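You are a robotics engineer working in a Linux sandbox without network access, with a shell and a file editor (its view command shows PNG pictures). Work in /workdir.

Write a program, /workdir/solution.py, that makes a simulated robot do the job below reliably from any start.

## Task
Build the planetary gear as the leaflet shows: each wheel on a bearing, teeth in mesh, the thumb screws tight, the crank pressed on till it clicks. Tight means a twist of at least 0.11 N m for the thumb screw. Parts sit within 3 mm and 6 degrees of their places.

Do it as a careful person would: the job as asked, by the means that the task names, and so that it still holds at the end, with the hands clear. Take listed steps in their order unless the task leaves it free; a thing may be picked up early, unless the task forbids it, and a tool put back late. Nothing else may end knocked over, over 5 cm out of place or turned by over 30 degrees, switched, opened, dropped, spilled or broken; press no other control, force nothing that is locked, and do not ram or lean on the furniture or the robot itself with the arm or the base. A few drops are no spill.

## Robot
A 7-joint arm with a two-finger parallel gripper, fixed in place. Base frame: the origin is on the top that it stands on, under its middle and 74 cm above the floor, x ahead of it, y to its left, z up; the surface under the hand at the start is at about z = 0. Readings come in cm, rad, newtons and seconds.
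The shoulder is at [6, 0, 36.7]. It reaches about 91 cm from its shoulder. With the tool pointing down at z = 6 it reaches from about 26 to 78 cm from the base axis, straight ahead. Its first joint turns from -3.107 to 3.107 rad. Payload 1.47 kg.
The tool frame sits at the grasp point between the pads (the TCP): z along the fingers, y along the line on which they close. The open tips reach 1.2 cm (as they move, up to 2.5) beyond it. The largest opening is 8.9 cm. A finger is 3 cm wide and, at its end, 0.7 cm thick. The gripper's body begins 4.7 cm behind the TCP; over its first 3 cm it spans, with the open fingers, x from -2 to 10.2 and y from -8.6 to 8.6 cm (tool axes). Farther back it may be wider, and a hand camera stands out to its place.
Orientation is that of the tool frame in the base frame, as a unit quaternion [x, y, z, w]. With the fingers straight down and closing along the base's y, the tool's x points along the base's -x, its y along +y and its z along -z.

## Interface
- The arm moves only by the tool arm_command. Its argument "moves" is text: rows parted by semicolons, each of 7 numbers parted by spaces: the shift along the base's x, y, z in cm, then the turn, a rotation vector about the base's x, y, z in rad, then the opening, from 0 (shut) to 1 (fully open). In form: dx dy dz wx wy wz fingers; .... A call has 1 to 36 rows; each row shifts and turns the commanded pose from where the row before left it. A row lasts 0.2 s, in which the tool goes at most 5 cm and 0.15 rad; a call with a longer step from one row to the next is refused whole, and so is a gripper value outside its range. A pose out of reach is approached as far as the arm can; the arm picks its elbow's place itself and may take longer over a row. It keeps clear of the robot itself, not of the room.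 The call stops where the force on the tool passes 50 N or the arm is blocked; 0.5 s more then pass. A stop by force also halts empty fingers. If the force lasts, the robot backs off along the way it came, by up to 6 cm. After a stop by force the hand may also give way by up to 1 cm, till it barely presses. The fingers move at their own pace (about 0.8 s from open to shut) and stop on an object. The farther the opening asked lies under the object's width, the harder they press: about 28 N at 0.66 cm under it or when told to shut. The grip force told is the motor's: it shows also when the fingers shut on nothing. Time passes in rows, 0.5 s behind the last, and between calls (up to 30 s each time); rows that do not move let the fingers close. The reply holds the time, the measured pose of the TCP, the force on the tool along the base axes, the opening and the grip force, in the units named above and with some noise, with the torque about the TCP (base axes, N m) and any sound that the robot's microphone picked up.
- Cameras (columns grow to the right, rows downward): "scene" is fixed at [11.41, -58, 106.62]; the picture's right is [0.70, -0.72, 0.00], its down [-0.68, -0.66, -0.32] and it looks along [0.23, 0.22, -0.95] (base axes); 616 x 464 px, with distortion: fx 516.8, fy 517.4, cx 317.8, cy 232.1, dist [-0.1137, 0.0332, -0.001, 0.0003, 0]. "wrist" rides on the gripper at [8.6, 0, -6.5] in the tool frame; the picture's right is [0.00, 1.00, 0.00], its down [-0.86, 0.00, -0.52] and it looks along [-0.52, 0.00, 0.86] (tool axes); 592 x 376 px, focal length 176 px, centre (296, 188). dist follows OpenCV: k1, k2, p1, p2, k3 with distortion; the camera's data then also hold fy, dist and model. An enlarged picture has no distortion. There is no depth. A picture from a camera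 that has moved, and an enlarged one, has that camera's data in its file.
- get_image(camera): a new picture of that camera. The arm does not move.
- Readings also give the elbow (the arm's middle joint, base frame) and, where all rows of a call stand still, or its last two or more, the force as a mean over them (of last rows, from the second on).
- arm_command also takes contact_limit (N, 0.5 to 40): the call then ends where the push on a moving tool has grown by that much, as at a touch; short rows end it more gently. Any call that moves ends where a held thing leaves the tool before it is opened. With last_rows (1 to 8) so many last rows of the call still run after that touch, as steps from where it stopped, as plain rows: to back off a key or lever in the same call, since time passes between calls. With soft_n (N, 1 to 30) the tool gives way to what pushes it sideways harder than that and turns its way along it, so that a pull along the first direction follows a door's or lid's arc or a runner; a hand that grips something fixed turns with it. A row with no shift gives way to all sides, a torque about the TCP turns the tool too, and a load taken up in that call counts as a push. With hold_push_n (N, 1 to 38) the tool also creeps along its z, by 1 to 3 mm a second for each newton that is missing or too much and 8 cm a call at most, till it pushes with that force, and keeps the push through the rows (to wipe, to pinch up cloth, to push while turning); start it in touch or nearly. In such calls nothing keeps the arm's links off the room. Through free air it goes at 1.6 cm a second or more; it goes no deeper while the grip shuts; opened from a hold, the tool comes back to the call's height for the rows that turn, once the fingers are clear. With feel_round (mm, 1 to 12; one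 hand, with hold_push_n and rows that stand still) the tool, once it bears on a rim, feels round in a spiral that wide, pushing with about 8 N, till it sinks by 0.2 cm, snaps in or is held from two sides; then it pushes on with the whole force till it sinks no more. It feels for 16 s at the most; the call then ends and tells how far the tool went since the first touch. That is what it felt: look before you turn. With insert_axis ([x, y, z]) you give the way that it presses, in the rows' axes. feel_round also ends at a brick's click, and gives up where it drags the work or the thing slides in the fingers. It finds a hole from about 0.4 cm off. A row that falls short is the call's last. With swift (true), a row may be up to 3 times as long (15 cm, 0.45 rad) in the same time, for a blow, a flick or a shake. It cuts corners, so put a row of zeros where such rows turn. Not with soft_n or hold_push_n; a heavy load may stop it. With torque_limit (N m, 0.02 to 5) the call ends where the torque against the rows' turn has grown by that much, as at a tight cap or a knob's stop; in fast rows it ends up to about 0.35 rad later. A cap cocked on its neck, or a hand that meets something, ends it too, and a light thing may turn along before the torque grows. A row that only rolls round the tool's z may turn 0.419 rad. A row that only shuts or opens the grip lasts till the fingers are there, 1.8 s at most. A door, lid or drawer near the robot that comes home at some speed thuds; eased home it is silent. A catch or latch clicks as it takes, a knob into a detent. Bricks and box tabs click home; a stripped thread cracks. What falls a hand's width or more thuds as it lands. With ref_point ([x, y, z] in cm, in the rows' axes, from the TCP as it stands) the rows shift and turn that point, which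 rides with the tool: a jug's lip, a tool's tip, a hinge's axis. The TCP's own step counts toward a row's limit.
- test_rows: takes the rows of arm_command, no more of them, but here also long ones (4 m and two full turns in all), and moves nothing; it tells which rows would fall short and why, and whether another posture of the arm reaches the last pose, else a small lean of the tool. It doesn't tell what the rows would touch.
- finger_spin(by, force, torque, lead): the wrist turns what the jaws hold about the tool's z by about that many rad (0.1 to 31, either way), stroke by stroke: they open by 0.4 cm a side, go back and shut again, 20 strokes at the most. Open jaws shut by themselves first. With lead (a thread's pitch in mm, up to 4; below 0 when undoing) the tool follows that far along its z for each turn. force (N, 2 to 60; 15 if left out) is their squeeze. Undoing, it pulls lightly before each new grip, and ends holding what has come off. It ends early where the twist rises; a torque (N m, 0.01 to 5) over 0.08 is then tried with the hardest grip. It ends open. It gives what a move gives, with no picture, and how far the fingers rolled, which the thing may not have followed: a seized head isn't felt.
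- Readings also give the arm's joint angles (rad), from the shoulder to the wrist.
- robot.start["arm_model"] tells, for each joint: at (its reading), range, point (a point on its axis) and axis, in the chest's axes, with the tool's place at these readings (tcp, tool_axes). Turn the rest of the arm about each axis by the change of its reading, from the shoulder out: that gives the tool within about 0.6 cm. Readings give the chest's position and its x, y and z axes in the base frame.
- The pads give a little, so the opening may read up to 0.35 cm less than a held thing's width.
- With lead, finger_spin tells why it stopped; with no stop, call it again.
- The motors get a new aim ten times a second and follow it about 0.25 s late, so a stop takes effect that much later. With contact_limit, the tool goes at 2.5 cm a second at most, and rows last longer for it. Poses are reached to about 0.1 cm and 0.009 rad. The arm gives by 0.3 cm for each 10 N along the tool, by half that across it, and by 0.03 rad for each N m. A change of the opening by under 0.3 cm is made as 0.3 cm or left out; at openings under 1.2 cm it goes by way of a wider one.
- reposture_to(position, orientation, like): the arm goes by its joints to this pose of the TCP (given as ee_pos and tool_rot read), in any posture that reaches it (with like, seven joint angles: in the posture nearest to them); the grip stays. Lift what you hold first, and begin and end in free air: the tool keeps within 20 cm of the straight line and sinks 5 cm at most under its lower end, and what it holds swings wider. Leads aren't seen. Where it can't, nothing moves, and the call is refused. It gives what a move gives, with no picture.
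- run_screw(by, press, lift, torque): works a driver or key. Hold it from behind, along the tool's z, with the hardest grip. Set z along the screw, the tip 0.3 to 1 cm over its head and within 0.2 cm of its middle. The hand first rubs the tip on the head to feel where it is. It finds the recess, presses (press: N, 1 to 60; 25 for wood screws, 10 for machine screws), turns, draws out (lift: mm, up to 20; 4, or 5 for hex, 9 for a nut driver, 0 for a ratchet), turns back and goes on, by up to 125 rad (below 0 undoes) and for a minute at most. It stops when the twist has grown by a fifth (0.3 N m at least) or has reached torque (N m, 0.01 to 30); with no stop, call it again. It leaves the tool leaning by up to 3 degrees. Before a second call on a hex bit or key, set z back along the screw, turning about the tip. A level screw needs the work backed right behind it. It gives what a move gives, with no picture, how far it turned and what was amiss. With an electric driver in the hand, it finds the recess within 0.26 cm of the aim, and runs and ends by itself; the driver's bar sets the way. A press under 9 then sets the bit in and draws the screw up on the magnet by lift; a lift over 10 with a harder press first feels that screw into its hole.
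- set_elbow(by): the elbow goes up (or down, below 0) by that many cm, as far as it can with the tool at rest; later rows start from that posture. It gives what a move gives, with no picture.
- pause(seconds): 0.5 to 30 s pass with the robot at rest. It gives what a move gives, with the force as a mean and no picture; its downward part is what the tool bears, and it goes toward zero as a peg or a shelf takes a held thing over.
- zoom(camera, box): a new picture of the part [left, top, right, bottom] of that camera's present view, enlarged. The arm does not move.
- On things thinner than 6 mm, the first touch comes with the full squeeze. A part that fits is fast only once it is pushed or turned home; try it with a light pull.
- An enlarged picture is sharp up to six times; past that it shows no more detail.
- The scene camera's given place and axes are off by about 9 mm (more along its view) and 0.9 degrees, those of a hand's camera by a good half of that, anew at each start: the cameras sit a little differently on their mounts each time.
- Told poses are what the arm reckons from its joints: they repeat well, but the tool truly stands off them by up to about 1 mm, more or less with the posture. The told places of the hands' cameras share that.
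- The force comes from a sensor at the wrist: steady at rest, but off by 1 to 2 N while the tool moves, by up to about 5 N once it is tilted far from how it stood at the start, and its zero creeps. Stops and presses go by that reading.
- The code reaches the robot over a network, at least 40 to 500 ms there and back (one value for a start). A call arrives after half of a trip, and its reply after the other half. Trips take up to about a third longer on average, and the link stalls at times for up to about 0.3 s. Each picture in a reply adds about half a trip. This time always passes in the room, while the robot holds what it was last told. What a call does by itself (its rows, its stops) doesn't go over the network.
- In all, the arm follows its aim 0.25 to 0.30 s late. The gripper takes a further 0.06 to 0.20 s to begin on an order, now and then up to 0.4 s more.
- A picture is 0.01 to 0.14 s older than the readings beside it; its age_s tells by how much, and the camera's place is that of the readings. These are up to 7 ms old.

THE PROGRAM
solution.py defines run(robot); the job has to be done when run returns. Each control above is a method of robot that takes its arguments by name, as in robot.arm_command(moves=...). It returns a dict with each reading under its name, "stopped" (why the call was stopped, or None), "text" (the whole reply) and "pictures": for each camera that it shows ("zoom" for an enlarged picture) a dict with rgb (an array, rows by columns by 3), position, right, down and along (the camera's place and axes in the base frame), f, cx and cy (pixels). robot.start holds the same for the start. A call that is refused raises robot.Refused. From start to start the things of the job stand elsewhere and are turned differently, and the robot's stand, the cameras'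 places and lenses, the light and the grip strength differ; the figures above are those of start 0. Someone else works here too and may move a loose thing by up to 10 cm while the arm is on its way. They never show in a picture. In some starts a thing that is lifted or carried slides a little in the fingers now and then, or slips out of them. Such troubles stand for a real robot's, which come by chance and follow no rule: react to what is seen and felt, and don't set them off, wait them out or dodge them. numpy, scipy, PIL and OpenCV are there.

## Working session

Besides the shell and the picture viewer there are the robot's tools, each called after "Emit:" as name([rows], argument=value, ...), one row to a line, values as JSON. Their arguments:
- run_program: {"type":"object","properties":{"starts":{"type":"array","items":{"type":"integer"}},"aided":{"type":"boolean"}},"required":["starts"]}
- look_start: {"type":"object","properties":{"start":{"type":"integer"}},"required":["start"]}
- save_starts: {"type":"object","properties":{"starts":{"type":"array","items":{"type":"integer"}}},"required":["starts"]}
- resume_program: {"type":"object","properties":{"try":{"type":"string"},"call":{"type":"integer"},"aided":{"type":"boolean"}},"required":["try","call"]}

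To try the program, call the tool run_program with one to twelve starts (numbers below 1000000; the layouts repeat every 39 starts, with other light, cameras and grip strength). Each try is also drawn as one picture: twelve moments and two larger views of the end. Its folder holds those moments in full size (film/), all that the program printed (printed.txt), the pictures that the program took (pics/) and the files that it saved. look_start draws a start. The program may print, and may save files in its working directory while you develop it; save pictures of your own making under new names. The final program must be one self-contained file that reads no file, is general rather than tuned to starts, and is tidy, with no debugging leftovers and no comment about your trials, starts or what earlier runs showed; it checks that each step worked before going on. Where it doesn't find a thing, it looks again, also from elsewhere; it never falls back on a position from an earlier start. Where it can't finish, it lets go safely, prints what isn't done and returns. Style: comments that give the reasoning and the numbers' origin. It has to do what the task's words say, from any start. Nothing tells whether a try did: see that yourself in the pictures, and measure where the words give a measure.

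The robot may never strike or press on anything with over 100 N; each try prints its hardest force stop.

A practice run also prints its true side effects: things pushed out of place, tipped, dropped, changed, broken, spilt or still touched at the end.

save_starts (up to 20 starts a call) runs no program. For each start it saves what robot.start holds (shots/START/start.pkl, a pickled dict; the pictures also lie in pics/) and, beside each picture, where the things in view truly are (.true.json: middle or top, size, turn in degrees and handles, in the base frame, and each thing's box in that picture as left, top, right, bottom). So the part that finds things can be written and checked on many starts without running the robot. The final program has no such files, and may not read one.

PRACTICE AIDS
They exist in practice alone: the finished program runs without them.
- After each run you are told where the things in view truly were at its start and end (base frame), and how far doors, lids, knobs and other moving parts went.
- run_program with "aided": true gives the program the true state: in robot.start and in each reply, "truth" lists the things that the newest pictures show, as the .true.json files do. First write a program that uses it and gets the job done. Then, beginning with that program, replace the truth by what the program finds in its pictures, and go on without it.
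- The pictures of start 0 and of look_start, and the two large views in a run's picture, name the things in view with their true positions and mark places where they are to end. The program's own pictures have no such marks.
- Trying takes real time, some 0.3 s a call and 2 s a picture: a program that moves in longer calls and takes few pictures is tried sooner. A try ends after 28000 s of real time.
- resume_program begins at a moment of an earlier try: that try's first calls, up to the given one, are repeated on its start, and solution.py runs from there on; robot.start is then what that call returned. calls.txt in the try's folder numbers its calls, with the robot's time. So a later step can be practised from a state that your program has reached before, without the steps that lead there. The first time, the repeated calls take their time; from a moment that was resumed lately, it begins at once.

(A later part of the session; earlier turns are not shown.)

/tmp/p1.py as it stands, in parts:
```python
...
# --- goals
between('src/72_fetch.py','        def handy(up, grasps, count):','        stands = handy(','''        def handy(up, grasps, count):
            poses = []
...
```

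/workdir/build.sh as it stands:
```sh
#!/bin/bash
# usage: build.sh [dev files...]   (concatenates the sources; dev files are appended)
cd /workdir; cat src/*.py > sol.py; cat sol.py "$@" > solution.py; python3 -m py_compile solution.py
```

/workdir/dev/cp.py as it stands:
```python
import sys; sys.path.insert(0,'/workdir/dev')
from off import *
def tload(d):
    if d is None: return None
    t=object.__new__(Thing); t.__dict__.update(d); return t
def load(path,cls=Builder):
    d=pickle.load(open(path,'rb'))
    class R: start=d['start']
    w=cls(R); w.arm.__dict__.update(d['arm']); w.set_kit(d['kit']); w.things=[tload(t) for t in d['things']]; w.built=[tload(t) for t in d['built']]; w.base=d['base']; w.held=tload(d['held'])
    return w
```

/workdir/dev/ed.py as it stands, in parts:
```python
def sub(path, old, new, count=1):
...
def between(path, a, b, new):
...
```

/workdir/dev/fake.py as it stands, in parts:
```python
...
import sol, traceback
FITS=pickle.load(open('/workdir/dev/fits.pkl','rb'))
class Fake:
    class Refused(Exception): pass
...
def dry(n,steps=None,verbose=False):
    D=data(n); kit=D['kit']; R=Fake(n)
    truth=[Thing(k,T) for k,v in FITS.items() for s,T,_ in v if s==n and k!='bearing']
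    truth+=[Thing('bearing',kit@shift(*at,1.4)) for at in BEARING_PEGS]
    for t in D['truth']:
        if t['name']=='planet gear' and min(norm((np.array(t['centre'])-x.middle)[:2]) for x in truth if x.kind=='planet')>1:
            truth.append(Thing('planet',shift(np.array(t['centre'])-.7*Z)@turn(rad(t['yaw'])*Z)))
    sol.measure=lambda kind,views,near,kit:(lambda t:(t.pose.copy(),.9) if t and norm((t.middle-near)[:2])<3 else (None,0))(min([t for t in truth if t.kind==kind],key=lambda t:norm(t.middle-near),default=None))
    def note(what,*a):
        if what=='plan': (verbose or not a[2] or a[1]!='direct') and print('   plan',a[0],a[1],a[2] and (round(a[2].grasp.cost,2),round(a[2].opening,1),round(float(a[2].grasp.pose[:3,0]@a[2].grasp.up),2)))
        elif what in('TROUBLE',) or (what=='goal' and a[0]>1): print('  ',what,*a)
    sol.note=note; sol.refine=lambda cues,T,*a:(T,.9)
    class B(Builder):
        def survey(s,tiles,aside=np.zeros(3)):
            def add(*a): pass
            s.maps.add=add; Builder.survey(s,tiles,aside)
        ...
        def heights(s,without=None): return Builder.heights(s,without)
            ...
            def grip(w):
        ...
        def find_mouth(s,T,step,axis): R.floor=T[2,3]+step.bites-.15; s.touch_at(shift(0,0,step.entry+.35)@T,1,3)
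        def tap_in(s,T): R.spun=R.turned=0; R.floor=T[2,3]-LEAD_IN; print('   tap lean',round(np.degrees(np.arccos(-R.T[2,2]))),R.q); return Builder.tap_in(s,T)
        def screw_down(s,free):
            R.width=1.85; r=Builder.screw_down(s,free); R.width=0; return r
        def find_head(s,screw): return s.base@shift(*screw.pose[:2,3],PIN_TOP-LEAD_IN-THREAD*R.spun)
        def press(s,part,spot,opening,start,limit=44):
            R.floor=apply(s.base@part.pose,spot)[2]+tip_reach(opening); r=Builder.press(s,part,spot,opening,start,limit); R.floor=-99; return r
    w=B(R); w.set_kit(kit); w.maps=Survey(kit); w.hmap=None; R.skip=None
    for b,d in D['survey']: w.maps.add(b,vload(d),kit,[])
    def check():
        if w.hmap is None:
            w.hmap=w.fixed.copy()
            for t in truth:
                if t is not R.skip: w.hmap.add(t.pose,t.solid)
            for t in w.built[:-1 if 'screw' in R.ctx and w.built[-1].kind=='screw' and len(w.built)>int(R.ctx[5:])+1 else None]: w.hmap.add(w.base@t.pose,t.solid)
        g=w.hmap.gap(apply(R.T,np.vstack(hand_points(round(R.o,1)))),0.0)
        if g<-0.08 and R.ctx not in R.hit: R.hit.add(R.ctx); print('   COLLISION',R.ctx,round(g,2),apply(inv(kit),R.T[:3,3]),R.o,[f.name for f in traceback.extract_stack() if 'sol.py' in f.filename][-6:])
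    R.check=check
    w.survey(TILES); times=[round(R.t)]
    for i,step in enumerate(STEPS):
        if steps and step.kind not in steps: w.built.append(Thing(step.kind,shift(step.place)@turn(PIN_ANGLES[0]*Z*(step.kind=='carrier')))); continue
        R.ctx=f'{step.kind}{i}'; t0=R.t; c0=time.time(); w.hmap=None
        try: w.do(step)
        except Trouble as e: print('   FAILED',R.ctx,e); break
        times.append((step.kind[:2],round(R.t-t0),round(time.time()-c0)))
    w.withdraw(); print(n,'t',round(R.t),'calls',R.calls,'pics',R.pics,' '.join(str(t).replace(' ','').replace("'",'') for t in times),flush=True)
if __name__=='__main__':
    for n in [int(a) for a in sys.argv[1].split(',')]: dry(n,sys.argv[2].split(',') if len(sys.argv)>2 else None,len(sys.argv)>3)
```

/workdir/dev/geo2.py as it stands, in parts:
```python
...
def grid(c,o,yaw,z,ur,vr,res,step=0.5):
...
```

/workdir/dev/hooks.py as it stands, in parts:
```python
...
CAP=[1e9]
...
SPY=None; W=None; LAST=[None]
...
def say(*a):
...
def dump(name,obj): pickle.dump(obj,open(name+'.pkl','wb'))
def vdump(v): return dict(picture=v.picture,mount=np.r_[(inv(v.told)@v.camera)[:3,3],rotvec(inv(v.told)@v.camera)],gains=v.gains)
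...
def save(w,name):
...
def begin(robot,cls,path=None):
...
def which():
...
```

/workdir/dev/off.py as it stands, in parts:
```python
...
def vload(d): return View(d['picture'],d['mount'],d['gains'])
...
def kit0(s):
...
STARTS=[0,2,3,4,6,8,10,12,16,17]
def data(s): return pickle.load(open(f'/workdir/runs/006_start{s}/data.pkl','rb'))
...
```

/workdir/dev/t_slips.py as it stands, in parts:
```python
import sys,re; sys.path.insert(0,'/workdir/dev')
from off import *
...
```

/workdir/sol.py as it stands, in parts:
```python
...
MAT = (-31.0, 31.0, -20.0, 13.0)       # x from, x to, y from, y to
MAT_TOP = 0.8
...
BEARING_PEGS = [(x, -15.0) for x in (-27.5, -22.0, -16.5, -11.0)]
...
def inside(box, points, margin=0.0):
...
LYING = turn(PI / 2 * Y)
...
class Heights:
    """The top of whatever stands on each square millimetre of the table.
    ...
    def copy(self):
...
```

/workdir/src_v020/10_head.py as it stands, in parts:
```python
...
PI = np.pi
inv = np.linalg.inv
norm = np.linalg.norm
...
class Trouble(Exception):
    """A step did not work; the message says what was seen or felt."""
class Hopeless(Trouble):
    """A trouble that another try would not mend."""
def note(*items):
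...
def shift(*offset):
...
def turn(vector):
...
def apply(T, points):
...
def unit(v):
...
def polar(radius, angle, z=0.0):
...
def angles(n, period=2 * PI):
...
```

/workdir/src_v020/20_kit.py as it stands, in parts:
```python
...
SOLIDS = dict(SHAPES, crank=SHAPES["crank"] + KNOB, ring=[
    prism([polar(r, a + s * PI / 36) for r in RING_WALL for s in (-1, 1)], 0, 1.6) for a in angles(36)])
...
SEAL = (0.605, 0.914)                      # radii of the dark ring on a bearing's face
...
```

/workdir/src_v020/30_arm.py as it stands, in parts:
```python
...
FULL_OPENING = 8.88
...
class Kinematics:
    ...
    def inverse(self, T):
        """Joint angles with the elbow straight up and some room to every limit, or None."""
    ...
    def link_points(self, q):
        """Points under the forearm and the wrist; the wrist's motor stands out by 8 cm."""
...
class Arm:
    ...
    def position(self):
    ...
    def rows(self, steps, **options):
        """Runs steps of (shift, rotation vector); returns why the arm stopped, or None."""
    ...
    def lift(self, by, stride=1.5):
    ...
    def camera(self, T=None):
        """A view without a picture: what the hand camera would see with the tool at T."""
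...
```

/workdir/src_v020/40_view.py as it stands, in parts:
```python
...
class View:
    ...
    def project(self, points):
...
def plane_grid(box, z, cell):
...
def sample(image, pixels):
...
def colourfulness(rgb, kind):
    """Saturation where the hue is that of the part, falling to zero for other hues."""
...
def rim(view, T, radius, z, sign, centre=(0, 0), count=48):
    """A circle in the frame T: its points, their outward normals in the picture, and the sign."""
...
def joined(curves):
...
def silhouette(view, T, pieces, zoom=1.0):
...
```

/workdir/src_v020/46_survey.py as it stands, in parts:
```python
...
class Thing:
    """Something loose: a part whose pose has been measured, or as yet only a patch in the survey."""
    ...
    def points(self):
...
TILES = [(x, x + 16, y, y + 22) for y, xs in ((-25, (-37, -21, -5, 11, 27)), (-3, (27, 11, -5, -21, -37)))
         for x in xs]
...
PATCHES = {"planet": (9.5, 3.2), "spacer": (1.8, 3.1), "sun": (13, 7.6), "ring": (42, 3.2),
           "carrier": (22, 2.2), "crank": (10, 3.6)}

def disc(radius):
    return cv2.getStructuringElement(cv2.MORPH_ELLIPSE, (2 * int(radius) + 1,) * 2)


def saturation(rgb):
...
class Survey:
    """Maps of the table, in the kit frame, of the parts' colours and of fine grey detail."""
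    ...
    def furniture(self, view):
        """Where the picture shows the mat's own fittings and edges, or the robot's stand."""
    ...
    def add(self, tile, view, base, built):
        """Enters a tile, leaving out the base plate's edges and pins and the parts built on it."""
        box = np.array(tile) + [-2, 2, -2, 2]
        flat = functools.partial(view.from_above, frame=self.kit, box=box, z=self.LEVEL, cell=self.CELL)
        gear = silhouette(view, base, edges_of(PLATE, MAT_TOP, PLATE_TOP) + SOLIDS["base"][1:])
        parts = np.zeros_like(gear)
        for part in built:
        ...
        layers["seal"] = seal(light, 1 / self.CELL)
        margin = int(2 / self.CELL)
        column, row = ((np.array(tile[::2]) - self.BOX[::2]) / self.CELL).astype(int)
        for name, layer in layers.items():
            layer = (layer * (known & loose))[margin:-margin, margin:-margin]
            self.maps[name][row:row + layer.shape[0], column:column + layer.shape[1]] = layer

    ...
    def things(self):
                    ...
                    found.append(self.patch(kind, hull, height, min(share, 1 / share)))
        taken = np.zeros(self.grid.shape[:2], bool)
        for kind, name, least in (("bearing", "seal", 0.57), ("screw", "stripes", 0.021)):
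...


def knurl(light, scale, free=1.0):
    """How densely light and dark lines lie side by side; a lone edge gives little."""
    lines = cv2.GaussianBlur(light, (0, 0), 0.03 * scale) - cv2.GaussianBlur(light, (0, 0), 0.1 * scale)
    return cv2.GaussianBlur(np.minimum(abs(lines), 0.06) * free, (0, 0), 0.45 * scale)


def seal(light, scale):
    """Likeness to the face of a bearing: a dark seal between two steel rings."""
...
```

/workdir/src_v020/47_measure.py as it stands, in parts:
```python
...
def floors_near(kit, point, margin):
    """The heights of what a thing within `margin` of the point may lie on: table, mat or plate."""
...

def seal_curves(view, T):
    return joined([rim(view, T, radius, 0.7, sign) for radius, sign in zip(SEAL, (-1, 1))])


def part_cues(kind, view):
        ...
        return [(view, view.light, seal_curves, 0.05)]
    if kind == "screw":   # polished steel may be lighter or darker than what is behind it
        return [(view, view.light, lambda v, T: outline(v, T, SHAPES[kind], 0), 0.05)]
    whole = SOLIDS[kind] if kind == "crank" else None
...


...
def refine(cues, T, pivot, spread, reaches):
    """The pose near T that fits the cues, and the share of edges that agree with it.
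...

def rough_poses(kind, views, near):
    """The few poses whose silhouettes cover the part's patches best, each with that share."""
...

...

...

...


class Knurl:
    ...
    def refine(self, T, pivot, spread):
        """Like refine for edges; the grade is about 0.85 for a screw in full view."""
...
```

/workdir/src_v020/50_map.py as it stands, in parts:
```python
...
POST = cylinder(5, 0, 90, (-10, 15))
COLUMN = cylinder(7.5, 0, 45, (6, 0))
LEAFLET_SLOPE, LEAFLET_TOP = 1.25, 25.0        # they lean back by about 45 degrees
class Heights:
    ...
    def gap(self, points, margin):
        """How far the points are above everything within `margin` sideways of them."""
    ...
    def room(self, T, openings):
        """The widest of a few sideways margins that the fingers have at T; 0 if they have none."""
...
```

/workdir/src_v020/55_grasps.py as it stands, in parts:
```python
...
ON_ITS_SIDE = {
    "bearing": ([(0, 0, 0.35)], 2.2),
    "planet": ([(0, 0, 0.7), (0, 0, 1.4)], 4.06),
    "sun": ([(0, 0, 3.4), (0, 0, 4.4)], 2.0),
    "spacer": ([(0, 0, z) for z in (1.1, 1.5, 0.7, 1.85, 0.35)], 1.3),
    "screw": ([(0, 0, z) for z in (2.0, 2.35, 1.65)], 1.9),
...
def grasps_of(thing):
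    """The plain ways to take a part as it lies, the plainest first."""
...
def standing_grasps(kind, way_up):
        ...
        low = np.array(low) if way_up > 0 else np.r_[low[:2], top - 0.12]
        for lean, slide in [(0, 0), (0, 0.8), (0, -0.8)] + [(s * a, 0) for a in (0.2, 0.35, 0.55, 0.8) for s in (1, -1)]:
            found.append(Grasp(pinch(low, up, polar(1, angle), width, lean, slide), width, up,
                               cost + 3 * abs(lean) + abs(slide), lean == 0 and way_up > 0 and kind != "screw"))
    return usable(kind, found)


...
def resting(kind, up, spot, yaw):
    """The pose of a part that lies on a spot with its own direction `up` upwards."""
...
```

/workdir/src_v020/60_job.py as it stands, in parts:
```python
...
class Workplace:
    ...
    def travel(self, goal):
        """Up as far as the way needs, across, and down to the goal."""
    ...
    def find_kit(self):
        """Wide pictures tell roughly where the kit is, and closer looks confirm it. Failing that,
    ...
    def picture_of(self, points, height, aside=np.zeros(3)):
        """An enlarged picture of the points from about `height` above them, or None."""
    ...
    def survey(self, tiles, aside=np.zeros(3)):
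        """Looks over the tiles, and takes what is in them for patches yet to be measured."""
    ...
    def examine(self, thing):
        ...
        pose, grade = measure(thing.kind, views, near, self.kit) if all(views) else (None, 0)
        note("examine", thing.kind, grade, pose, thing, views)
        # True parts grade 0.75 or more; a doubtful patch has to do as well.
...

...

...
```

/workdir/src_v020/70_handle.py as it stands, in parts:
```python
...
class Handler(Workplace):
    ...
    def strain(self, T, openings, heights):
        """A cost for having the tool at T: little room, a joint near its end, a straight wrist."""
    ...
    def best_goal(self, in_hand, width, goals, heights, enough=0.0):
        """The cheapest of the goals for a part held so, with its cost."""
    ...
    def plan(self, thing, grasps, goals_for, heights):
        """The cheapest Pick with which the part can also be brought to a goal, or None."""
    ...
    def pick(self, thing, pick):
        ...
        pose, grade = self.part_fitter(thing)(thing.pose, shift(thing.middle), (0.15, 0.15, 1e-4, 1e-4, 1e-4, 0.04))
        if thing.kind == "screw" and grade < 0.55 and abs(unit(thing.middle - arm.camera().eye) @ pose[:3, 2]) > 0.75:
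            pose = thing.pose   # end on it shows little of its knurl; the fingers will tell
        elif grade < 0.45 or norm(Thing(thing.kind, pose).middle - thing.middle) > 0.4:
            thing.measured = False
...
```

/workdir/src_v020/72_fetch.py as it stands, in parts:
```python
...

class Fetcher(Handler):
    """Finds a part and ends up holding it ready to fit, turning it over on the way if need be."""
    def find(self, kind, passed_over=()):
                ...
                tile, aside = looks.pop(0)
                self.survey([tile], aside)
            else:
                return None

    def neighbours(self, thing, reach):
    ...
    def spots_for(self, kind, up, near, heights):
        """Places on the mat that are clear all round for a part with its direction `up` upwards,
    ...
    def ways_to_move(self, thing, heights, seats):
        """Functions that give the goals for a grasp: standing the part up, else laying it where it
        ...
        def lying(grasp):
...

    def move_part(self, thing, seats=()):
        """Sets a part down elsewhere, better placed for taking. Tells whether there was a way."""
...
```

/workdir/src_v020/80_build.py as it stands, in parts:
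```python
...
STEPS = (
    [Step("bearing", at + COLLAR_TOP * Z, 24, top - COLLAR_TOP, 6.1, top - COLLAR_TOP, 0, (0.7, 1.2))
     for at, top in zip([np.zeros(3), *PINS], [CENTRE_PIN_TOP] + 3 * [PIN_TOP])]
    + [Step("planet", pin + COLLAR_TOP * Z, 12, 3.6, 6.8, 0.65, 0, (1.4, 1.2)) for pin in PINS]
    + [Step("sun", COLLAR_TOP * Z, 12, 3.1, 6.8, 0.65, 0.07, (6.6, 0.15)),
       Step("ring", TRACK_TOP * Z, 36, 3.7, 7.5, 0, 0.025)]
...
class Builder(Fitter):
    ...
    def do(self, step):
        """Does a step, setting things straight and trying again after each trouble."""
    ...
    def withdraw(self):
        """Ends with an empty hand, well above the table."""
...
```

View /workdir/v/a.png

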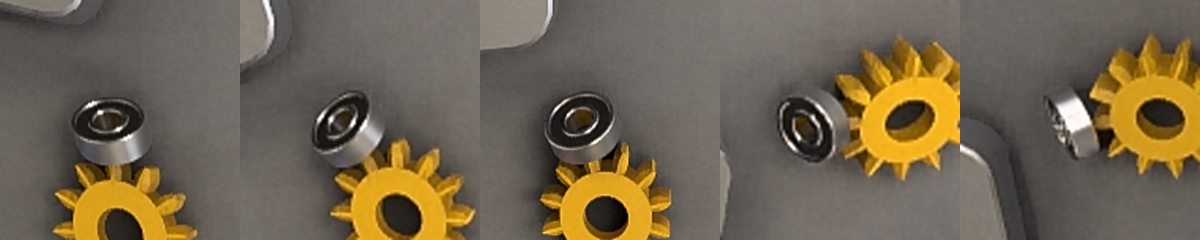

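```bash
cd /workdir && cat >> /tmp/p1.py <<'E'
between('src/72_fetch.py','        if kind == "screw":\n            return [lying]','    def move_part(','''        def toppling(grasp):
            def aslant(T):
                tilted = T @ turn(TOPPLE[kind] * np.cross(grasp.up, T[2, :3]))
                low, tilted_low = (Thing(kind, P).points[:, 2].min() for P in (T, tilted))
                return shift(0, 0, low - tilted_low) @ tilted

            level = abs(grasp.pose[2, 1]) < 0.1   # else it would come to rest on a finger
            return list(map(aslant, lying(grasp) if kind == "screw" else stands)) if level else []

        def elsewhere(grasp):
            spots = self.spots_for(kind, grasp.up, thing.middle, heights)[:4]
            return [resting(kind, grasp.up, spot, a) for spot in spots for a in angles(12)]

        if kind not in ON_ITS_SIDE or (thing.pose[2, 2] > 0.7 and kind != "screw"):
            return [standing]
        if abs(thing.pose[2, 2]) > 0.7:   # on the wrong end
            return [toppling if kind == "screw" else lying, elsewhere]
        return {"screw": [lying], "bearing": [toppling, lying],
                "planet": [standing, toppling, lying]}.get(kind, [standing, lying])

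''')
sub('src/72_fetch.py','''class Fetcher(Handler):''','''# A short part cannot be turned through a right angle and set down flat, as a corner of each pad
# would come under it. It is let go this far short of flat, well past its tipping point.
TOPPLE = {"screw": 0.35, "bearing": 0.9, "planet": 0.8}


class Fetcher(Handler):''')
sub('src/72_fetch.py','''                self.survey([tile], aside)
            else:''','''                self.survey([tile], aside)
                if kind in ("bearing", "screw") and len(looks) in (2 * len(TILES), 0):
                    self.things += itertools.islice(filter(self.examine, self.maps.glints(kind, here)), 1)
            else:''')
sub('src/55_grasps.py','''        for lean, slide in [(0, 0), (0, 0.8), (0, -0.8)] + [(s * a, 0) for a in (0.2, 0.35, 0.55, 0.8) for s in (1, -1)]:
''','''        leans = [(0, 0.8), (0.2, 0), (0.35, 0), (0.55, 0), (0.8, 0), (0.8, 0.7)]
        for lean, slide in [(0, 0), *leans, *-np.array(leans)]:
''')
sub('src/55_grasps.py','lean == 0 and way_up > 0 and kind != "screw"))','lean == 0 and way_up > 0))')
# --- tilted bearing
sub('src/47_measure.py','''def seal_curves(view, T):
    return joined([rim(view, T, radius, 0.7, sign) for radius, sign in zip(SEAL, (-1, 1))])
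''','''def facing(view, T):
    """1 where the view looks straight at the top of a part, -1 at its underside, 0 at its side."""
    return unit(view.eye - T[:3, 3]) @ T[:3, 2]


def seal_curves(view, T):
    return joined([rim(view, T, radius, 0.7 * (facing(view, T) > 0), sign) for radius, sign in zip(SEAL, (-1, 1))])
''')
sub('src/47_measure.py','''def rough_poses(''','''def tilted_bearing(views, near, kit):
    """Like measure, for a bearing that leans on something or stands on its rim. The views are
    from all round it, so that some of them show a seal."""
    offsets = plane_grid((-1.5, 1.51, -1.5, 1.51), 0, 0.1).reshape(-1, 3)
    marks = np.vstack([polar(radius, angles(20)) for radius in (0.5, np.mean(SEAL), 1.0)])
    weights, tries = np.repeat([0.5, -1, 0.5], 20) / 20, []
    for floor, tilt, a in itertools.product(floors_near(kit, near, 2.0), (0.35, 0.75, 1.15, 1.5), angles(14)):
        T = shift(*near[:2], floor + 1.1 * np.sin(tilt) + 0.35 * np.cos(tilt)) @ turn(polar(tilt, a)) @ shift(0, 0, -0.35)
        showing, scores = [view for view in views if abs(facing(view, T)) > 0.35], np.zeros(len(offsets))
        for view in showing:
            light = sample(view.light, view.project(apply(T, marks + 0.7 * (facing(view, T) > 0) * Z) + offsets[:, None]))
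            scores += light @ weights / (2 * light.std(1) + 0.05) / (len(showing) + 0.5)
        tries.append((scores.max(), shift(offsets[scores.argmax()]) @ T))
    fits = []
    for _, T in sorted(tries, key=first, reverse=True)[:6]:
        cues = [cue for view in views if abs(facing(view, T)) > 0.35 for cue in part_cues("bearing", view)]
        if len(cues) > 1:
            fits.append(refine(cues, T, shift(T[:3, 3]), (0.3, 0.3, 0.4, 0.25, 0.25, 0.25), (9, 6, 4, 3, 2, 2)))
    return max(fits, key=second, default=(None, 0.0))


def rough_poses(''')
sub('src/60_job.py','''        note("examine", thing.kind''','''        if thing.kind == "bearing" and grade < 0.74:
            views = list(filter(None, (self.picture_of(around, 13, polar(9, a)) for a in angles(5))))
            pose, grade = tilted_bearing(views, near, self.kit)
        note("examine", thing.kind''')
sub('src/70_handle.py','''        if thing.kind == "screw" and grade < 0.55 and abs(unit(thing.middle - arm.camera().eye) @ pose[:3, 2]) > 0.75:
            pose = thing.pose   # end on it shows little of its knurl; the fingers will tell
''','''        end_on = abs(facing(arm.camera(), pose))
        if grade < 0.55 and {"screw": end_on > 0.75, "bearing": end_on < 0.4}.get(thing.kind):
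            pose = thing.pose   # little of its knurl or seal shows from here; the fingers will tell
''')
between('src/46_survey.py','        taken = np.zeros(self.grid.shape[:2], bool)','\n\ndef knurl(','''        bearings = self.peaks("bearing", "seal", 0.57)
        return found + bearings + self.peaks("screw", "stripes", 0.021, bearings)

    def peaks(self, kind, name, least, taken=()):
        """Patches of a steel part where a map is highest, apart from each other and those taken."""
        score, found = self.maps[name], []
        peaks = np.argwhere((score == cv2.dilate(score, np.ones((15, 15)))) & (score > least))
        for at in sorted(map(tuple, peaks), key=lambda at: -score[at])[:24]:
            patch = self.patch(kind, self.grid[at] + polar(1.25, angles(12)), 2.8, score[at] / least)
            if all(norm((patch.pose - other.pose)[:2, 3]) > 1.8 for other in (*found, *taken)):
                found.append(patch)
        return found[:10]

    def glints(self, kind, near):
        """Whatever else glints on the table, the nearest first: a steel part that has fallen and
        lies askew or close to something shows only faintly."""
        faint = [patch for patch in self.peaks(kind, "stripes", 0.01) if patch.merit > 0.3]
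        return sorted(faint, key=lambda patch: norm((patch.middle - apply(self.kit, near))[:2]))
''')
# --- masks by kind
between('src/46_survey.py','        parts = np.zeros_like(gear)','        margin = int(2 / self.CELL)','''        parts = [(part.kind, silhouette(view, base @ part.pose, part.solid)) for part in built]
        light, known = flat(view.light)

        def clear_of(*masks):
            return known & (cv2.dilate(flat(sum(masks, 0 * gear))[0], disc(0.3 / self.CELL)) == 0)

        layers = {kind: flat(colourfulness(view.rgb, kind))[0]
                  * clear_of(*(mask for other, mask in parts if {kind, other} <= ALIKE.get(kind, {kind})))
                  for kind in PATCHES}
        built_on = list(map(second, parts))
        free = clear_of(gear, self.furniture(view), saturation(view.rgb) > 0.3, *built_on)
        layers["stripes"] = knurl(light, 1 / self.CELL, free.astype(np.float32)) * clear_of(*built_on)
        layers["seal"] = seal(light, 1 / self.CELL) * clear_of(*built_on)
''')
sub('src/46_survey.py','layer = (layer * (known & loose))[margin:-margin, margin:-margin]','layer = layer[margin:-margin, margin:-margin]')
sub('src/46_survey.py','''

def disc(radius):''','''
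# Built parts that show in the colour of another kind too.
ALIKE = {"planet": {"planet", "spacer"}, "spacer": {"spacer", "planet", "carrier", "sun"},
         "carrier": {"carrier", "spacer"}}


def disc(radius):''')
E
python3 /tmp/p1.py && ./build.sh && sed -n 50,85p src/46_survey.py && python3 dev/t_up.py 2>&1 | tail -12
```

```text
    BOX, CELL, LEVEL = (-53, 59, -25, 19), 1 / 16, 1.6

    def __init__(self, kit):
        self.kit = kit
        self.grid = plane_grid(self.BOX, self.LEVEL, self.CELL)
        self.maps = {name: np.zeros(self.grid.shape[:2], np.float32)
                     for name in (*PATCHES, "stripes", "seal")}

    def furniture(self, view):
        """Where the picture shows the mat's own fittings and edges, or the robot's stand."""
        pieces = edges_of(MAT, 0, MAT_TOP) + [block(LABEL, MAT_TOP, MAT_TOP), block(RACK, MAT_TOP, 1.15),
                                              block((-50, 55, -35, TABLE_EDGE), 0, 0)]
        pieces += [cylinder(RACK_BOSS, MAT_TOP, RACK_TOP, at) for at in RACK_SOCKETS]
        pieces += PEGS
        mask = silhouette(view, self.kit, pieces)
        stand = box_points(*STAND, 3)
        stand = stand[(stand - view.eye) @ view.camera[:3, 2] > 3]
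        return mask | silhouette(view, np.eye(4), [stand]) if len(stand) > 2 else mask

    def add(self, tile, view, base, built):
        """Enters a tile, leaving out the base plate's edges and pins and the parts built on it."""
        box = np.array(tile) + [-2, 2, -2, 2]
        flat = functools.partial(view.from_above, frame=self.kit, box=box, z=self.LEVEL, cell=self.CELL)
        gear = silhouette(view, base, edges_of(PLATE, MAT_TOP, PLATE_TOP) + SOLIDS["base"][1:])
        parts = [(part.kind, silhouette(view, base @ part.pose, part.solid)) for part in built]
        light, known = flat(view.light)

        def clear_of(*masks):
            return known & (cv2.dilate(flat(sum(masks, 0 * gear))[0], disc(0.3 / self.CELL)) == 0)

        layers = {kind: flat(colourfulness(view.rgb, kind))[0]
                  * clear_of(*(mask for other, mask in parts if {kind, other} <= ALIKE.get(kind, {kind})))
                  for kind in PATCHES}
        built_on = list(map(second, parts))
        free = clear_of(gear, self.furniture(view), saturation(view.rgb) > 0.3, *built_on)
2.4 3.76 3.76 32 inf [-0.91, 0.43]
2.4 1.02 1.02 36 inf [-0.91, -0.91, 0.43]
2.4 1.01 1.01 32 inf [-0.91, 0.43]
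2.4 inf 3.75 36 inf [-0.91, -0.91, 0.43]
3.1 3.84 3.84 36 0.1507762084704728 [-0.91, -0.91, 0.43]
3.1 1.06 1.06 32 0.14286219520428178 [-0.91, 0.43]
3.1 0.71 0.71 36 0.15077879650926607 [-0.91, -0.91, 0.43]
3.1 0.71 0.71 32 0.14286126473595032 [-0.91, 0.43]
3.1 1.05 1.05 36 0.15077879650926607 [-0.91, -0.91, 0.43]
3.1 3.84 2.04 32 0.14286219520428178 [-0.91, 0.43]
3.1 inf 3.98 36 0.1507762084704728 [-0.91, -0.91, 0.43]
13.334014415740967
```

```bash
cd /workdir && cat > /tmp/p2.py <<'E'
import sys; sys.path.insert(0,'/workdir/dev')
from ed import *
sub('src/46_survey.py','if {kind, other} <= ALIKE.get(kind, {kind})))','if other in ALIKE.get(kind, {kind})))')
between('src/46_survey.py','        score, found = self.maps[name], []','    def glints(','''        score, found = self.maps[name], []
        peaks = np.argwhere((score == cv2.dilate(score, np.ones((15, 15)))) & (score > least))
        patches = [self.patch(kind, self.grid[at] + polar(1.25, angles(12)), 2.8, score[at] / least)
                   for at in map(tuple, peaks)]
        for patch in sorted(patches, key=lambda patch: -patch.merit):
            if all(norm((patch.pose - other.pose)[:2, 3]) > 1.8 for other in (*found, *taken)):
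                found.append(patch)
        return found[:12]

''')
sub('src/72_fetch.py','''                    self.things += itertools.islice(filter(self.examine, self.maps.glints(kind, here)), 1)
''','''                    thing = next(filter(self.examine, self.maps.glints(kind, here)), None)
                    if thing:
                        self.things.append(thing)
                        return thing
''')
E
python3 /tmp/p2.py && ./build.sh && cat > dev/t_gl.py <<'E'
import sys; sys.path.insert(0,'/workdir/dev')
from off import *
for n in STARTS[:6]:
    D=data(n); kit=D['kit']; m=Survey(kit)
    for b,d in D['survey']: m.add(b,vload(d),kit,[])
    t0=time.time(); th=m.things()
    print(n,[(t.kind[:3],*np.round(apply(inv(kit),t.middle)[:2]).astype(int).tolist(),round(float(t.merit),1)) for t in th if t.kind in('screw','bearing') and t.merit>.3],len(th),round(time.time()-t0,1))
    print('    glints',[(*np.round(apply(inv(kit),t.middle)[:2]).astype(int).tolist(),round(float(t.merit),1)) for t in m.glints('bearing',np.zeros(3))])
E
python3 dev/t_gl.py
```

```text
0 [('bea', -11, -15, 1.3), ('bea', -16, -15, 1.3), ('bea', -27, -15, 1.3), ('bea', -22, -15, 1.2), ('scr', -2, -19, 2.2), ('scr', 20, -4, 2.0), ('scr', 3, -12, 1.9), ('scr', 20, -18, 1.3), ('scr', -6, 16, 1.1)] 32 0.1
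    glints [(3, -12, 4.1), (-6, 16, 2.3), (-11, -14, 1.5), (-13, 13, 1.3), (-2, -19, 4.6), (20, -4, 4.1), (-15, 13, 1.3), (-16, -14, 1.5), (-21, 13, 1.2), (20, -18, 2.7), (-22, -16, 2.0), (-27, -16, 1.9)]
2 [('bea', -11, -15, 1.4), ('bea', -16, -15, 1.3), ('bea', -27, -15, 1.3), ('bea', -22, -15, 1.3), ('scr', 26, -8, 2.3), ('scr', 32, -5, 2.0), ('scr', 30, -13, 1.7), ('scr', -5, 16, 1.3), ('scr', 4, -18, 1.3), ('scr', -8, 16, 1.3), ('scr', -10, 16, 1.3)] 31 0.1
    glints [(-5, 16, 2.7), (-11, -14, 1.5), (-8, 16, 2.7), (4, -18, 2.7), (-10, 16, 2.6), (-17, -14, 1.6), (-17, -16, 1.3), (-21, -14, 1.4), (26, -8, 4.8), (-27, -16, 1.7), (32, -5, 4.1), (30, -13, 3.6)]
3 [('bea', -16, -15, 1.2), ('bea', -11, -15, 1.2), ('bea', -22, -15, 1.2), ('bea', -28, -15, 1.1), ('scr', 11, 8, 2.2), ('scr', 20, -4, 2.1), ('scr', 22, 12, 1.8), ('scr', 8, 15, 1.4), ('scr', 8, -19, 1.3)] 31 0.1
    glints [(11, 8, 4.6), (8, 15, 2.9), (-11, -14, 1.3), (-11, -16, 1.6), (8, -19, 2.6), (20, -4, 4.4), (-17, -16, 1.6), (22, 12, 3.7), (-22, -14, 1.4), (-22, -16, 1.4), (-27, -14, 1.3), (-27, -16, 1.6)]
4 [('bea', -27, -15, 1.4), ('bea', -22, -15, 1.4), ('bea', -11, -15, 1.3), ('bea', -16, -15, 1.3), ('scr', 8, -13, 2.0), ('scr', 14, -18, 1.6), ('scr', 16, -9, 1.4), ('scr', -19, -21, 1.4), ('scr', -9, 16, 1.0)] 32 0.1
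    glints [(3, -1, 1.1), (-7, -7, 1.1), (8, -13, 4.1), (-10, -14, 1.5), (-9, 16, 2.2), (16, -9, 3.0), (-16, -14, 1.5), (14, -18, 3.4), (-21, -14, 2.0), (-19, -21, 3.0), (-27, -14, 1.7), (29, 13, 1.0)]
6 [('bea', -11, -15, 1.4), ('bea', -22, -15, 1.4), ('bea', -17, -15, 1.4), ('bea', -27, -15, 1.4), ('scr', 19, -17, 2.3), ('scr', 25, 10, 2.3), ('scr', 12, 9, 2.1), ('scr', 9, -16, 1.5)] 23 0.0
    glints [(3, -1, 1.7), (12, 9, 4.5), (-10, 13, 1.7), (-11, -14, 2.3), (9, -16, 3.2), (-16, -14, 2.2), (-21, -14, 1.9), (19, -17, 4.8), (-22, 13, 2.0), (25, 10, 4.8), (-25, 13, 2.0), (-27, -14, 1.8)]
8 [('bea', -27, -15, 1.4), ('bea', -11, -15, 1.4), ('bea', -16, -15, 1.4), ('bea', -22, -15, 1.4), ('scr', 20, -21, 2.0), ('scr', 5, 12, 1.9), ('scr', -2, 14, 1.7), ('scr', 14, -15, 1.6), ('scr', 12, 16, 1.2), ('scr', 15, 16, 1.1), ('scr', 2, 16, 1.0)] 31 0.0
    glints [(5, 12, 4.0), (-2, 14, 3.5), (2, 16, 2.2), (-11, -14, 1.9), (12, 16, 2.5), (14, -15, 3.4), (-17, -14, 1.9), (15, 16, 2.3), (-22, -14, 1.8), (20, -19, 1.8), (20, -21, 4.2), (-27, -14, 1.8)]
```

```bash
cd /workdir && cat > dev/d1.py <<'E'
class Dev(Builder):
    drop=0; hovering=False; tries=0
    def planets_heading(s):
        return Builder.planets_heading(s) if any(p.kind=='planet' for p in s.built) else 0.
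    def tighten(s,screw):
        s.arm.lift(max(0.5, s.base[2, 3] + 15 - s.arm.position[2]))
    def recover(s):
        s.tries+=1
        if s.tries>4: raise Hopeless('gave up')
        Builder.recover(s)
    def carry(s,goals,hover,enough=0.):
        if not s.drop or hover==3.0: return Builder.carry(s,goals,hover,enough)
        s.drop-=1; arm=s.arm; kind=s.held.kind
        if RNG.random()<OVER:
            Builder.carry(s,goals,hover,enough)
            T=shift(polar(RNG.uniform(1,7),RNG.uniform(0,2*PI)))@arm.pose
            try: s.travel(T)
            except Trouble: pass
        else:
            arm.lift(5); d=(s.base[:3,3]-arm.position)*[1,1,0]
            try: s.travel(shift(d*RNG.uniform(.2,.7))@arm.pose)
            except Trouble: pass
        at=apply(inv(s.kit),apply(arm.pose,s.held.middle))
        arm.asked=s.grasp.width+(2.5 if kind=='ring' else .7); arm.rows([np.r_[polar(1.0,RNG.uniform(0,6.3)),0,0,0]]*3); arm.lift(4); arm.grip(0); s.held=None; s.scene=arm.position
        arm.grip(FULL_OPENING); s.ctx=f'{s.i}'
        v=s.picture_of(apply(s.kit,polar(9,angles(8),3)+at*[1,1,0]),20)
        if v: Image.fromarray(v.picture['rgb']).save(f'drop{s.i}.jpg',quality=90); dump(f'drop{s.i}',vdump(v))
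        tr=[apply(inv(s.kit),t['centre']) for t in SPY.truth or [] if kind in t['name']]
        tr=[p for p in tr if all(norm((p-b.middle)[:2])>.5 or b.kind!=kind for b in s.built)]
        p=min(tr,key=lambda p:norm((p-at)[:2]),default=None)
        say('DROP',s.i,kind,at,'now',p); print(f'[{s.i} {kind} fell to {None if p is None else np.round(p,1)}]',end=' ')
        raise Trouble('test drop')
def run(robot):
    global RNG
    w=begin(robot,Dev); n=which(); CAP[0]=CAPS; RNG=np.random.default_rng(n+SEED)
    drops=pick_drops(RNG)
    try:
        w.find_kit(); w.survey(TILES)
        for i in STEPLIST:
            w.i,w.drop,w.tries=i,int(i in drops),0; save(w,str(i))
            try: w.do(STEPS[i]); print(i,'ok',round(SPY.t),end='; ')
            except Trouble as e:
                print(i,'FAILED',e,round(SPY.t)); say('FAILED',i,e); w.withdraw()
                if len(w.built)<i+2: w.built.append(Thing(STEPS[i].kind,shift(STEPS[i].place-30*Z)))
    except Exception as e:
        print('END',repr(e),traceback.format_exc()[-700:] if not isinstance(e,(Trouble,Timeout)) else '')
    CAP[0]=1e9; w.withdraw()
def pick_drops(R):
    return [*R.choice(4,2,replace=False),4+R.integers(3),7+R.integers(2),9+R.integers(3),[12,16][R.integers(2)],*(13+R.choice(3,2,replace=False))]
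CAPS=2300; SEED=0; OVER=.6; STEPLIST=range(17)
E
sed -i 's/            def add(\*a): pass/            def add(*a): pass/' dev/fake.py && python3 dev/fake.py 3,8 2>&1 | grep -v "^   plan\|tap lean" | tail; python3 dev/t_ring.py | tail -1; cat > /tmp/r.py <<'E'
import sys; sys.path.insert(0,'/workdir/dev')
from cp import *
w=load('/workdir/runs/020_start11/cp_8.pkl')
d=pickle.load(open('/workdir/runs/020_start11/ex497.pkl','rb'))
th=max([t for t in w.things if t.kind=='ring'],key=lambda t:t.merit); th.pose=d['pose']; th.solid=SOLIDS['ring']; th.measured=True
H=w.heights(th); seats=[w.base@shift(0,0,3)@turn(a*Z) for a in angles(36)]
f=w.ways_to_move(th,H,seats)[0]; p=w.plan(th,grasps_of(th),f,H); print(p and p.grasp.cost, w.best_goal(inv(p.grasp.pose),p.grasp.width,f(p.grasp),H))
E
python3 /tmp/r.py; ./build.sh dev/hooks.py dev/d1.py
```

```text
   goal 1.0172200060079009
   goal 1.0268931373702945
   goal 1.0134645457698026
   goal 3.577046895384448
   goal 3.602529488848493
   goal 3.4332692453539098
   goal 1.3002763126052763
   goal 1.249551369466532
   goal 1.5443491783337047
8 t 1662 calls 930 pics 151 38 (be,90,4) (be,57,2) (be,60,1) (be,85,4) (pl,62,1) (pl,88,3) (pl,51,1) (su,56,1) (ri,77,5) (sp,31,2) (sp,34,2) (sp,34,2) (ca,33,0) (sc,230,1) (sc,255,4) (sc,259,6) (cr,121,11)
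[(np.float64(1.45), np.float64(0.6)), (np.float64(1.45), np.float64(0.69)), (np.float64(1.45), np.float64(0.61)), (np.float64(1.45), np.float64(0.53)), (np.float64(1.45), np.float64(0.47)), (np.float64(1.45), np.float64(0.52)), (np.float64(1.65), np.float64(0.55)), (np.float64(1.65), np.float64(0.35)), (np.float64(1.65), np.float64(0.26)), (np.float64(1.65), np.float64(0.34)), (np.float64(1.65), np.float64(0.3)), (np.float64(1.65), np.float64(0.13)), (np.float64(1.65), np.float64(0.31)), (np.float64(1.65), np.float64(0.47)), (np.float64(1.65), np.float64(0.42)), (np.float64(2.05), np.float64(0.24)), (np.float64(2.05), np.float64(0.34)), (np.float64(2.05), np.float64(3.33)), (np.float64(2.05), np.float64(0.25)), (np.float64(2.05), np.float64(3.09))]
Traceback (most recent call last):
  File "/tmp/r.py", line 7, in <module>
    f=w.ways_to_move(th,H,seats)[0]; p=w.plan(th,grasps_of(th),f,H); print(p and p.grasp.cost, w.best_goal(inv(p.grasp.pose),p.grasp.width,f(p.grasp),H))
                                                                                                               ^^^^^^^
AttributeError: 'NoneType' object has no attribute 'grasp'
```

```bash
cd /workdir && cat >> /tmp/r.py <<'E'
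E
sed -i 's/^f=w.ways.*/f=w.ways_to_move(th,H,seats)[0]; G=f(None); print(len(G),{tuple(np.round(T[:2,3])) for T in G})/' /tmp/r.py && cat >> /tmp/r.py <<'E'
for sp in w.spots_for('ring',Z,th.middle,H):
    T=resting('ring',Z,sp,0)
    for g in standing_grasps('ring',1):
        P=T@g.pose
        if g.cost==0 and norm(P[:2,3]-(6,0))>27:
            q=w.arm.kin.inverse(P); L=w.arm.kin.link_points(q); cells=[H.gap(p[None],1.0) for p in L]; k=np.argmin(cells)
            print(sp,P[:3,3],H.room(P,(2.82,)),q,min(cells),L[k],w.strain(P,(2.82,),H))
E
python3 /tmp/r.py | cut -c1-200
```

```text
0 set()
[26.47  -6.067  0.744] [32.014 -7.553  3.69 ] 0.5 [-0.281  0.308  0.     2.896  0.001 -0.062 -1.591] -0.3299308374543344 [14.243 -1.455 44.67 ] inf
[26.47  -6.067  0.744] [32.014 -7.553  3.69 ] 0.5 [-0.284  0.308  0.     2.896  0.001 -0.062  1.549] -0.33001262001895526 [14.233 -1.49  44.67 ] inf
[28.464  1.934  0.744] [34.182  2.435  3.69 ] 0.0 [ 0.087  0.319  0.     2.859  0.    -0.036 -1.571] 4.509641189458215 [13.965  1.4   49.51 ] inf
[28.464  1.934  0.744] [34.182  2.435  3.69 ] 0.0 [ 0.085  0.319  0.     2.859  0.    -0.036  1.569] 4.509642179827971 [13.968  1.365 49.51 ] inf
[28.464  1.934  0.744] [33.666  4.36   3.69 ] 0.0 [ 0.157  0.316  0.     2.868  0.001 -0.042 -1.85 ] 4.5381177556253505 [13.695  2.494 49.538] inf
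[28.464  1.934  0.744] [33.666  4.36   3.69 ] 0.0 [ 0.155  0.316  0.     2.867  0.    -0.042  1.29 ] 4.536509385855631 [13.707  2.462 49.537] inf
[28.464  1.934  0.744] [32.523  5.993  3.69 ] 1.0 [ 0.223  0.308  0.     2.893  0.001 -0.06  -2.133] 4.615143417835064 [13.126  3.438 49.615] 1.2033394213045203
[28.464  1.934  0.744] [32.523  5.993  3.69 ] 1.0 [ 0.221  0.309  0.     2.892  0.001 -0.059  1.006] 4.612281551689655 [13.147  3.413 49.612] 1.0895515818065045
[28.464  1.934  0.744] [33.166 -1.358  3.69 ] 0.0 [-0.049  0.309  0.     2.892  0.001 -0.059 -1.009] -0.33893702212706245 [14.327 -0.796 44.661] inf
[28.464  1.934  0.744] [33.166 -1.358  3.69 ] 0.0 [-0.051  0.308  0.     2.893  0.001 -0.06   2.13 ] -0.3366431869483577 [14.307 -0.826 44.663] inf
[28.464  1.934  0.744] [34.009  0.449  3.69 ] 0.0 [ 0.017  0.316  0.     2.867  0.001 -0.041 -1.292] 4.535939065515137 [13.898  0.275 49.536] inf
[28.464  1.934  0.744] [34.009  0.449  3.69 ] 0.0 [ 0.015  0.316  0.     2.867  0.    -0.042  1.847] 4.537550609391587 [13.891  0.241 49.538] inf
```

```bash
cd /workdir && sed -i 's/^COLUMN = cylinder(7.5, 0, 45, (6, 0))/COLUMN = cylinder(7.5, 0, 42, (6, 0))/' src/50_map.py && ./build.sh && sed -i '/^for sp in/,$d' /tmp/r.py && cat >> /tmp/r.py <<'E'
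p=w.plan(th,grasps_of(th),f,H); print(p and (p.grasp.cost, w.best_goal(inv(p.grasp.pose),p.grasp.width,f(p.grasp),H)))
E
python3 /tmp/r.py | cut -c1-200;  ./build.sh dev/hooks.py dev/d1.py
```

```text
24 {(np.float64(26.0), np.float64(-6.0)), (np.float64(28.0), np.float64(2.0))}
(np.float64(1.6500000000000001), (np.float64(0.016523600799192063), array([[ 1.   ,  0.   ,  0.   , 26.47 ],
       [ 0.   ,  1.   ,  0.   , -6.067],
       [ 0.   ,  0.   ,  1.   ,  0.744],
       [ 0.   ,  0.   ,  0.   ,  1.   ]])))
```

```bash
cd /workdir && python3 - <<'E'
s=open('dev/fake.py').read()
a=s.index("    D=data(n); kit=D['kit']"); b=s.index("    sol.measure=")
s=s[:a]+'''    rng=np.random.default_rng(n); base=n%20; kit=kit0(base)@shift(0,0,-.03); R=Fake(base)
    truth=[Thing('bearing',kit@shift(*at,1.4)) for at in BEARING_PEGS]
    H=Heights(kit,lambda x:np.full(len(x),15.5)); H.add(kit,SOLIDS['base'])
    for t in truth: H.add(t.pose,t.solid)
    def put(kind,Rm,at=None):
        for _ in range(3000):
            p=np.array(at if at is not None else (rng.uniform(-28,31),rng.uniform(-22,13)),float); at=None
            T=turn(rng.uniform(0,2*PI)*Z)@Rm; P=Thing(kind,T).points; T=shift(p[0]-P[:,0].mean(),p[1]-P[:,1].mean(),-P[:,2].min())@T
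            P=Thing(kind,T).points; on=inside(MAT,P)
            if on.mean()>.8: T=shift(0,0,MAT_TOP)@T
            elif on.any() or P[:,1].min()<-23.8 or P[:,1].max()>15: continue
            t=Thing(kind,kit@T); Q=t.points.copy(); Q[:,2]=kit[2,3]+.9
            r=norm((t.middle-R.kin.shoulder)[:2])
            if H.gap(Q,1.0)>0 and H.gap(Q,.5)>0 and H.gap(Q,0)>0 and r<76 and (r>21 or kind=='ring'): truth.append(t); H.add(t.pose,[np.vstack(t.solid)]); return
        raise SystemExit('no place')
    I=np.eye(4); put('ring',I,(-19.5,4) if rng.random()<.85 else None); put('carrier',I); put('crank',turn(PI/2*X)); put('sun',I)
    for _ in range(3): put('planet',I); put('spacer',I if rng.random()<.8 else LYING); put('screw',LYING)
    def patches():
        out=[]
        for t in truth:
            P=apply(inv(kit),t.points); hull=P[cv2.convexHull(P[:,:2].astype(np.float32),returnPoints=False).ravel()]
            if t.kind in('screw','bearing'): out.append(Survey.patch(w.maps,t.kind,(apply(inv(kit)@t.pose,(0,0,2.)) if t.kind=='screw' else P.mean(0))+polar(1.25,angles(12)),2.8,1.5))
            else: out.append(Survey.patch(w.maps,t.kind,hull,PATCHES[t.kind][1],.8))
        return out
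'''+s[b:]
s=s.replace("    for b,d in D['survey']: w.maps.add(b,vload(d),kit,[])\n","    w.maps.things=patches\n")
s=s.replace("if what=='plan': (verbose or not a[2] or a[1]!='direct') and","if what=='plan': verbose and").replace("or (what=='goal' and a[0]>1)","").replace("print('   tap lean',round(np.degrees(np.arccos(-R.T[2,2]))),R.q); ","")
s=s.replace("FITS=pickle.load(open('/workdir/dev/fits.pkl','rb'))\n","")
s=s.replace("print('   FAILED',R.ctx,e)","print('   FAILED',n,R.ctx,e,[(np.round(apply(inv(kit),t.middle),1),round(norm((t.middle-R.kin.shoulder)[:2]))) for t in truth if t.kind==step.kind])")
s=s.replace("for n in [int(a) for a in sys.argv[1].split(',')]:","for n in eval(sys.argv[1]):")
open('dev/fake2.py','w').write(s)
E
timeout 300 python3 dev/fake2.py "[100,111]" 2>&1 | tail -8 | cut -c1-250
mkdir -p /tmp/dry && cp sol.py /tmp/dry/sol.py && sed "s#^from off import \*#sys.path.insert(0,'/tmp/dry'); import sol\nfrom off import *#" dev/fake2.py > /tmp/dry/fake2.py && (nohup nice -n 19 python3 /tmp/dry/fake2.py "range(120,200)" > /tmp/dry/out.txt 2>&1 &) ; tail -2 solution.py
```

```text
100 t 1553 calls 891 pics 145 30 (be,81,4) (be,85,5) (be,47,2) (be,45,1) (pl,58,2) (pl,50,1) (pl,52,1) (su,50,2) (ri,42,4) (sp,34,3) (sp,32,3) (sp,88,42) (ca,29,1) (sc,252,5) (sc,231,2) (sc,258,3) (cr,89,2)
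111 t 1615 calls 909 pics 149 32 (be,86,4) (be,92,4) (be,51,2) (be,57,2) (pl,54,1) (pl,51,1) (pl,49,1) (su,52,1) (ri,159,28) (sp,36,3) (sp,31,3) (sp,30,2) (ca,30,0) (sc,231,2) (sc,230,2) (sc,257,3) (cr,85,4)
    return [*R.choice(4,2,replace=False),4+R.integers(3),7+R.integers(2),9+R.integers(3),[12,16][R.integers(2)],*(13+R.choice(3,2,replace=False))]
CAPS=2300; SEED=0; OVER=.6; STEPLIST=range(17)
```

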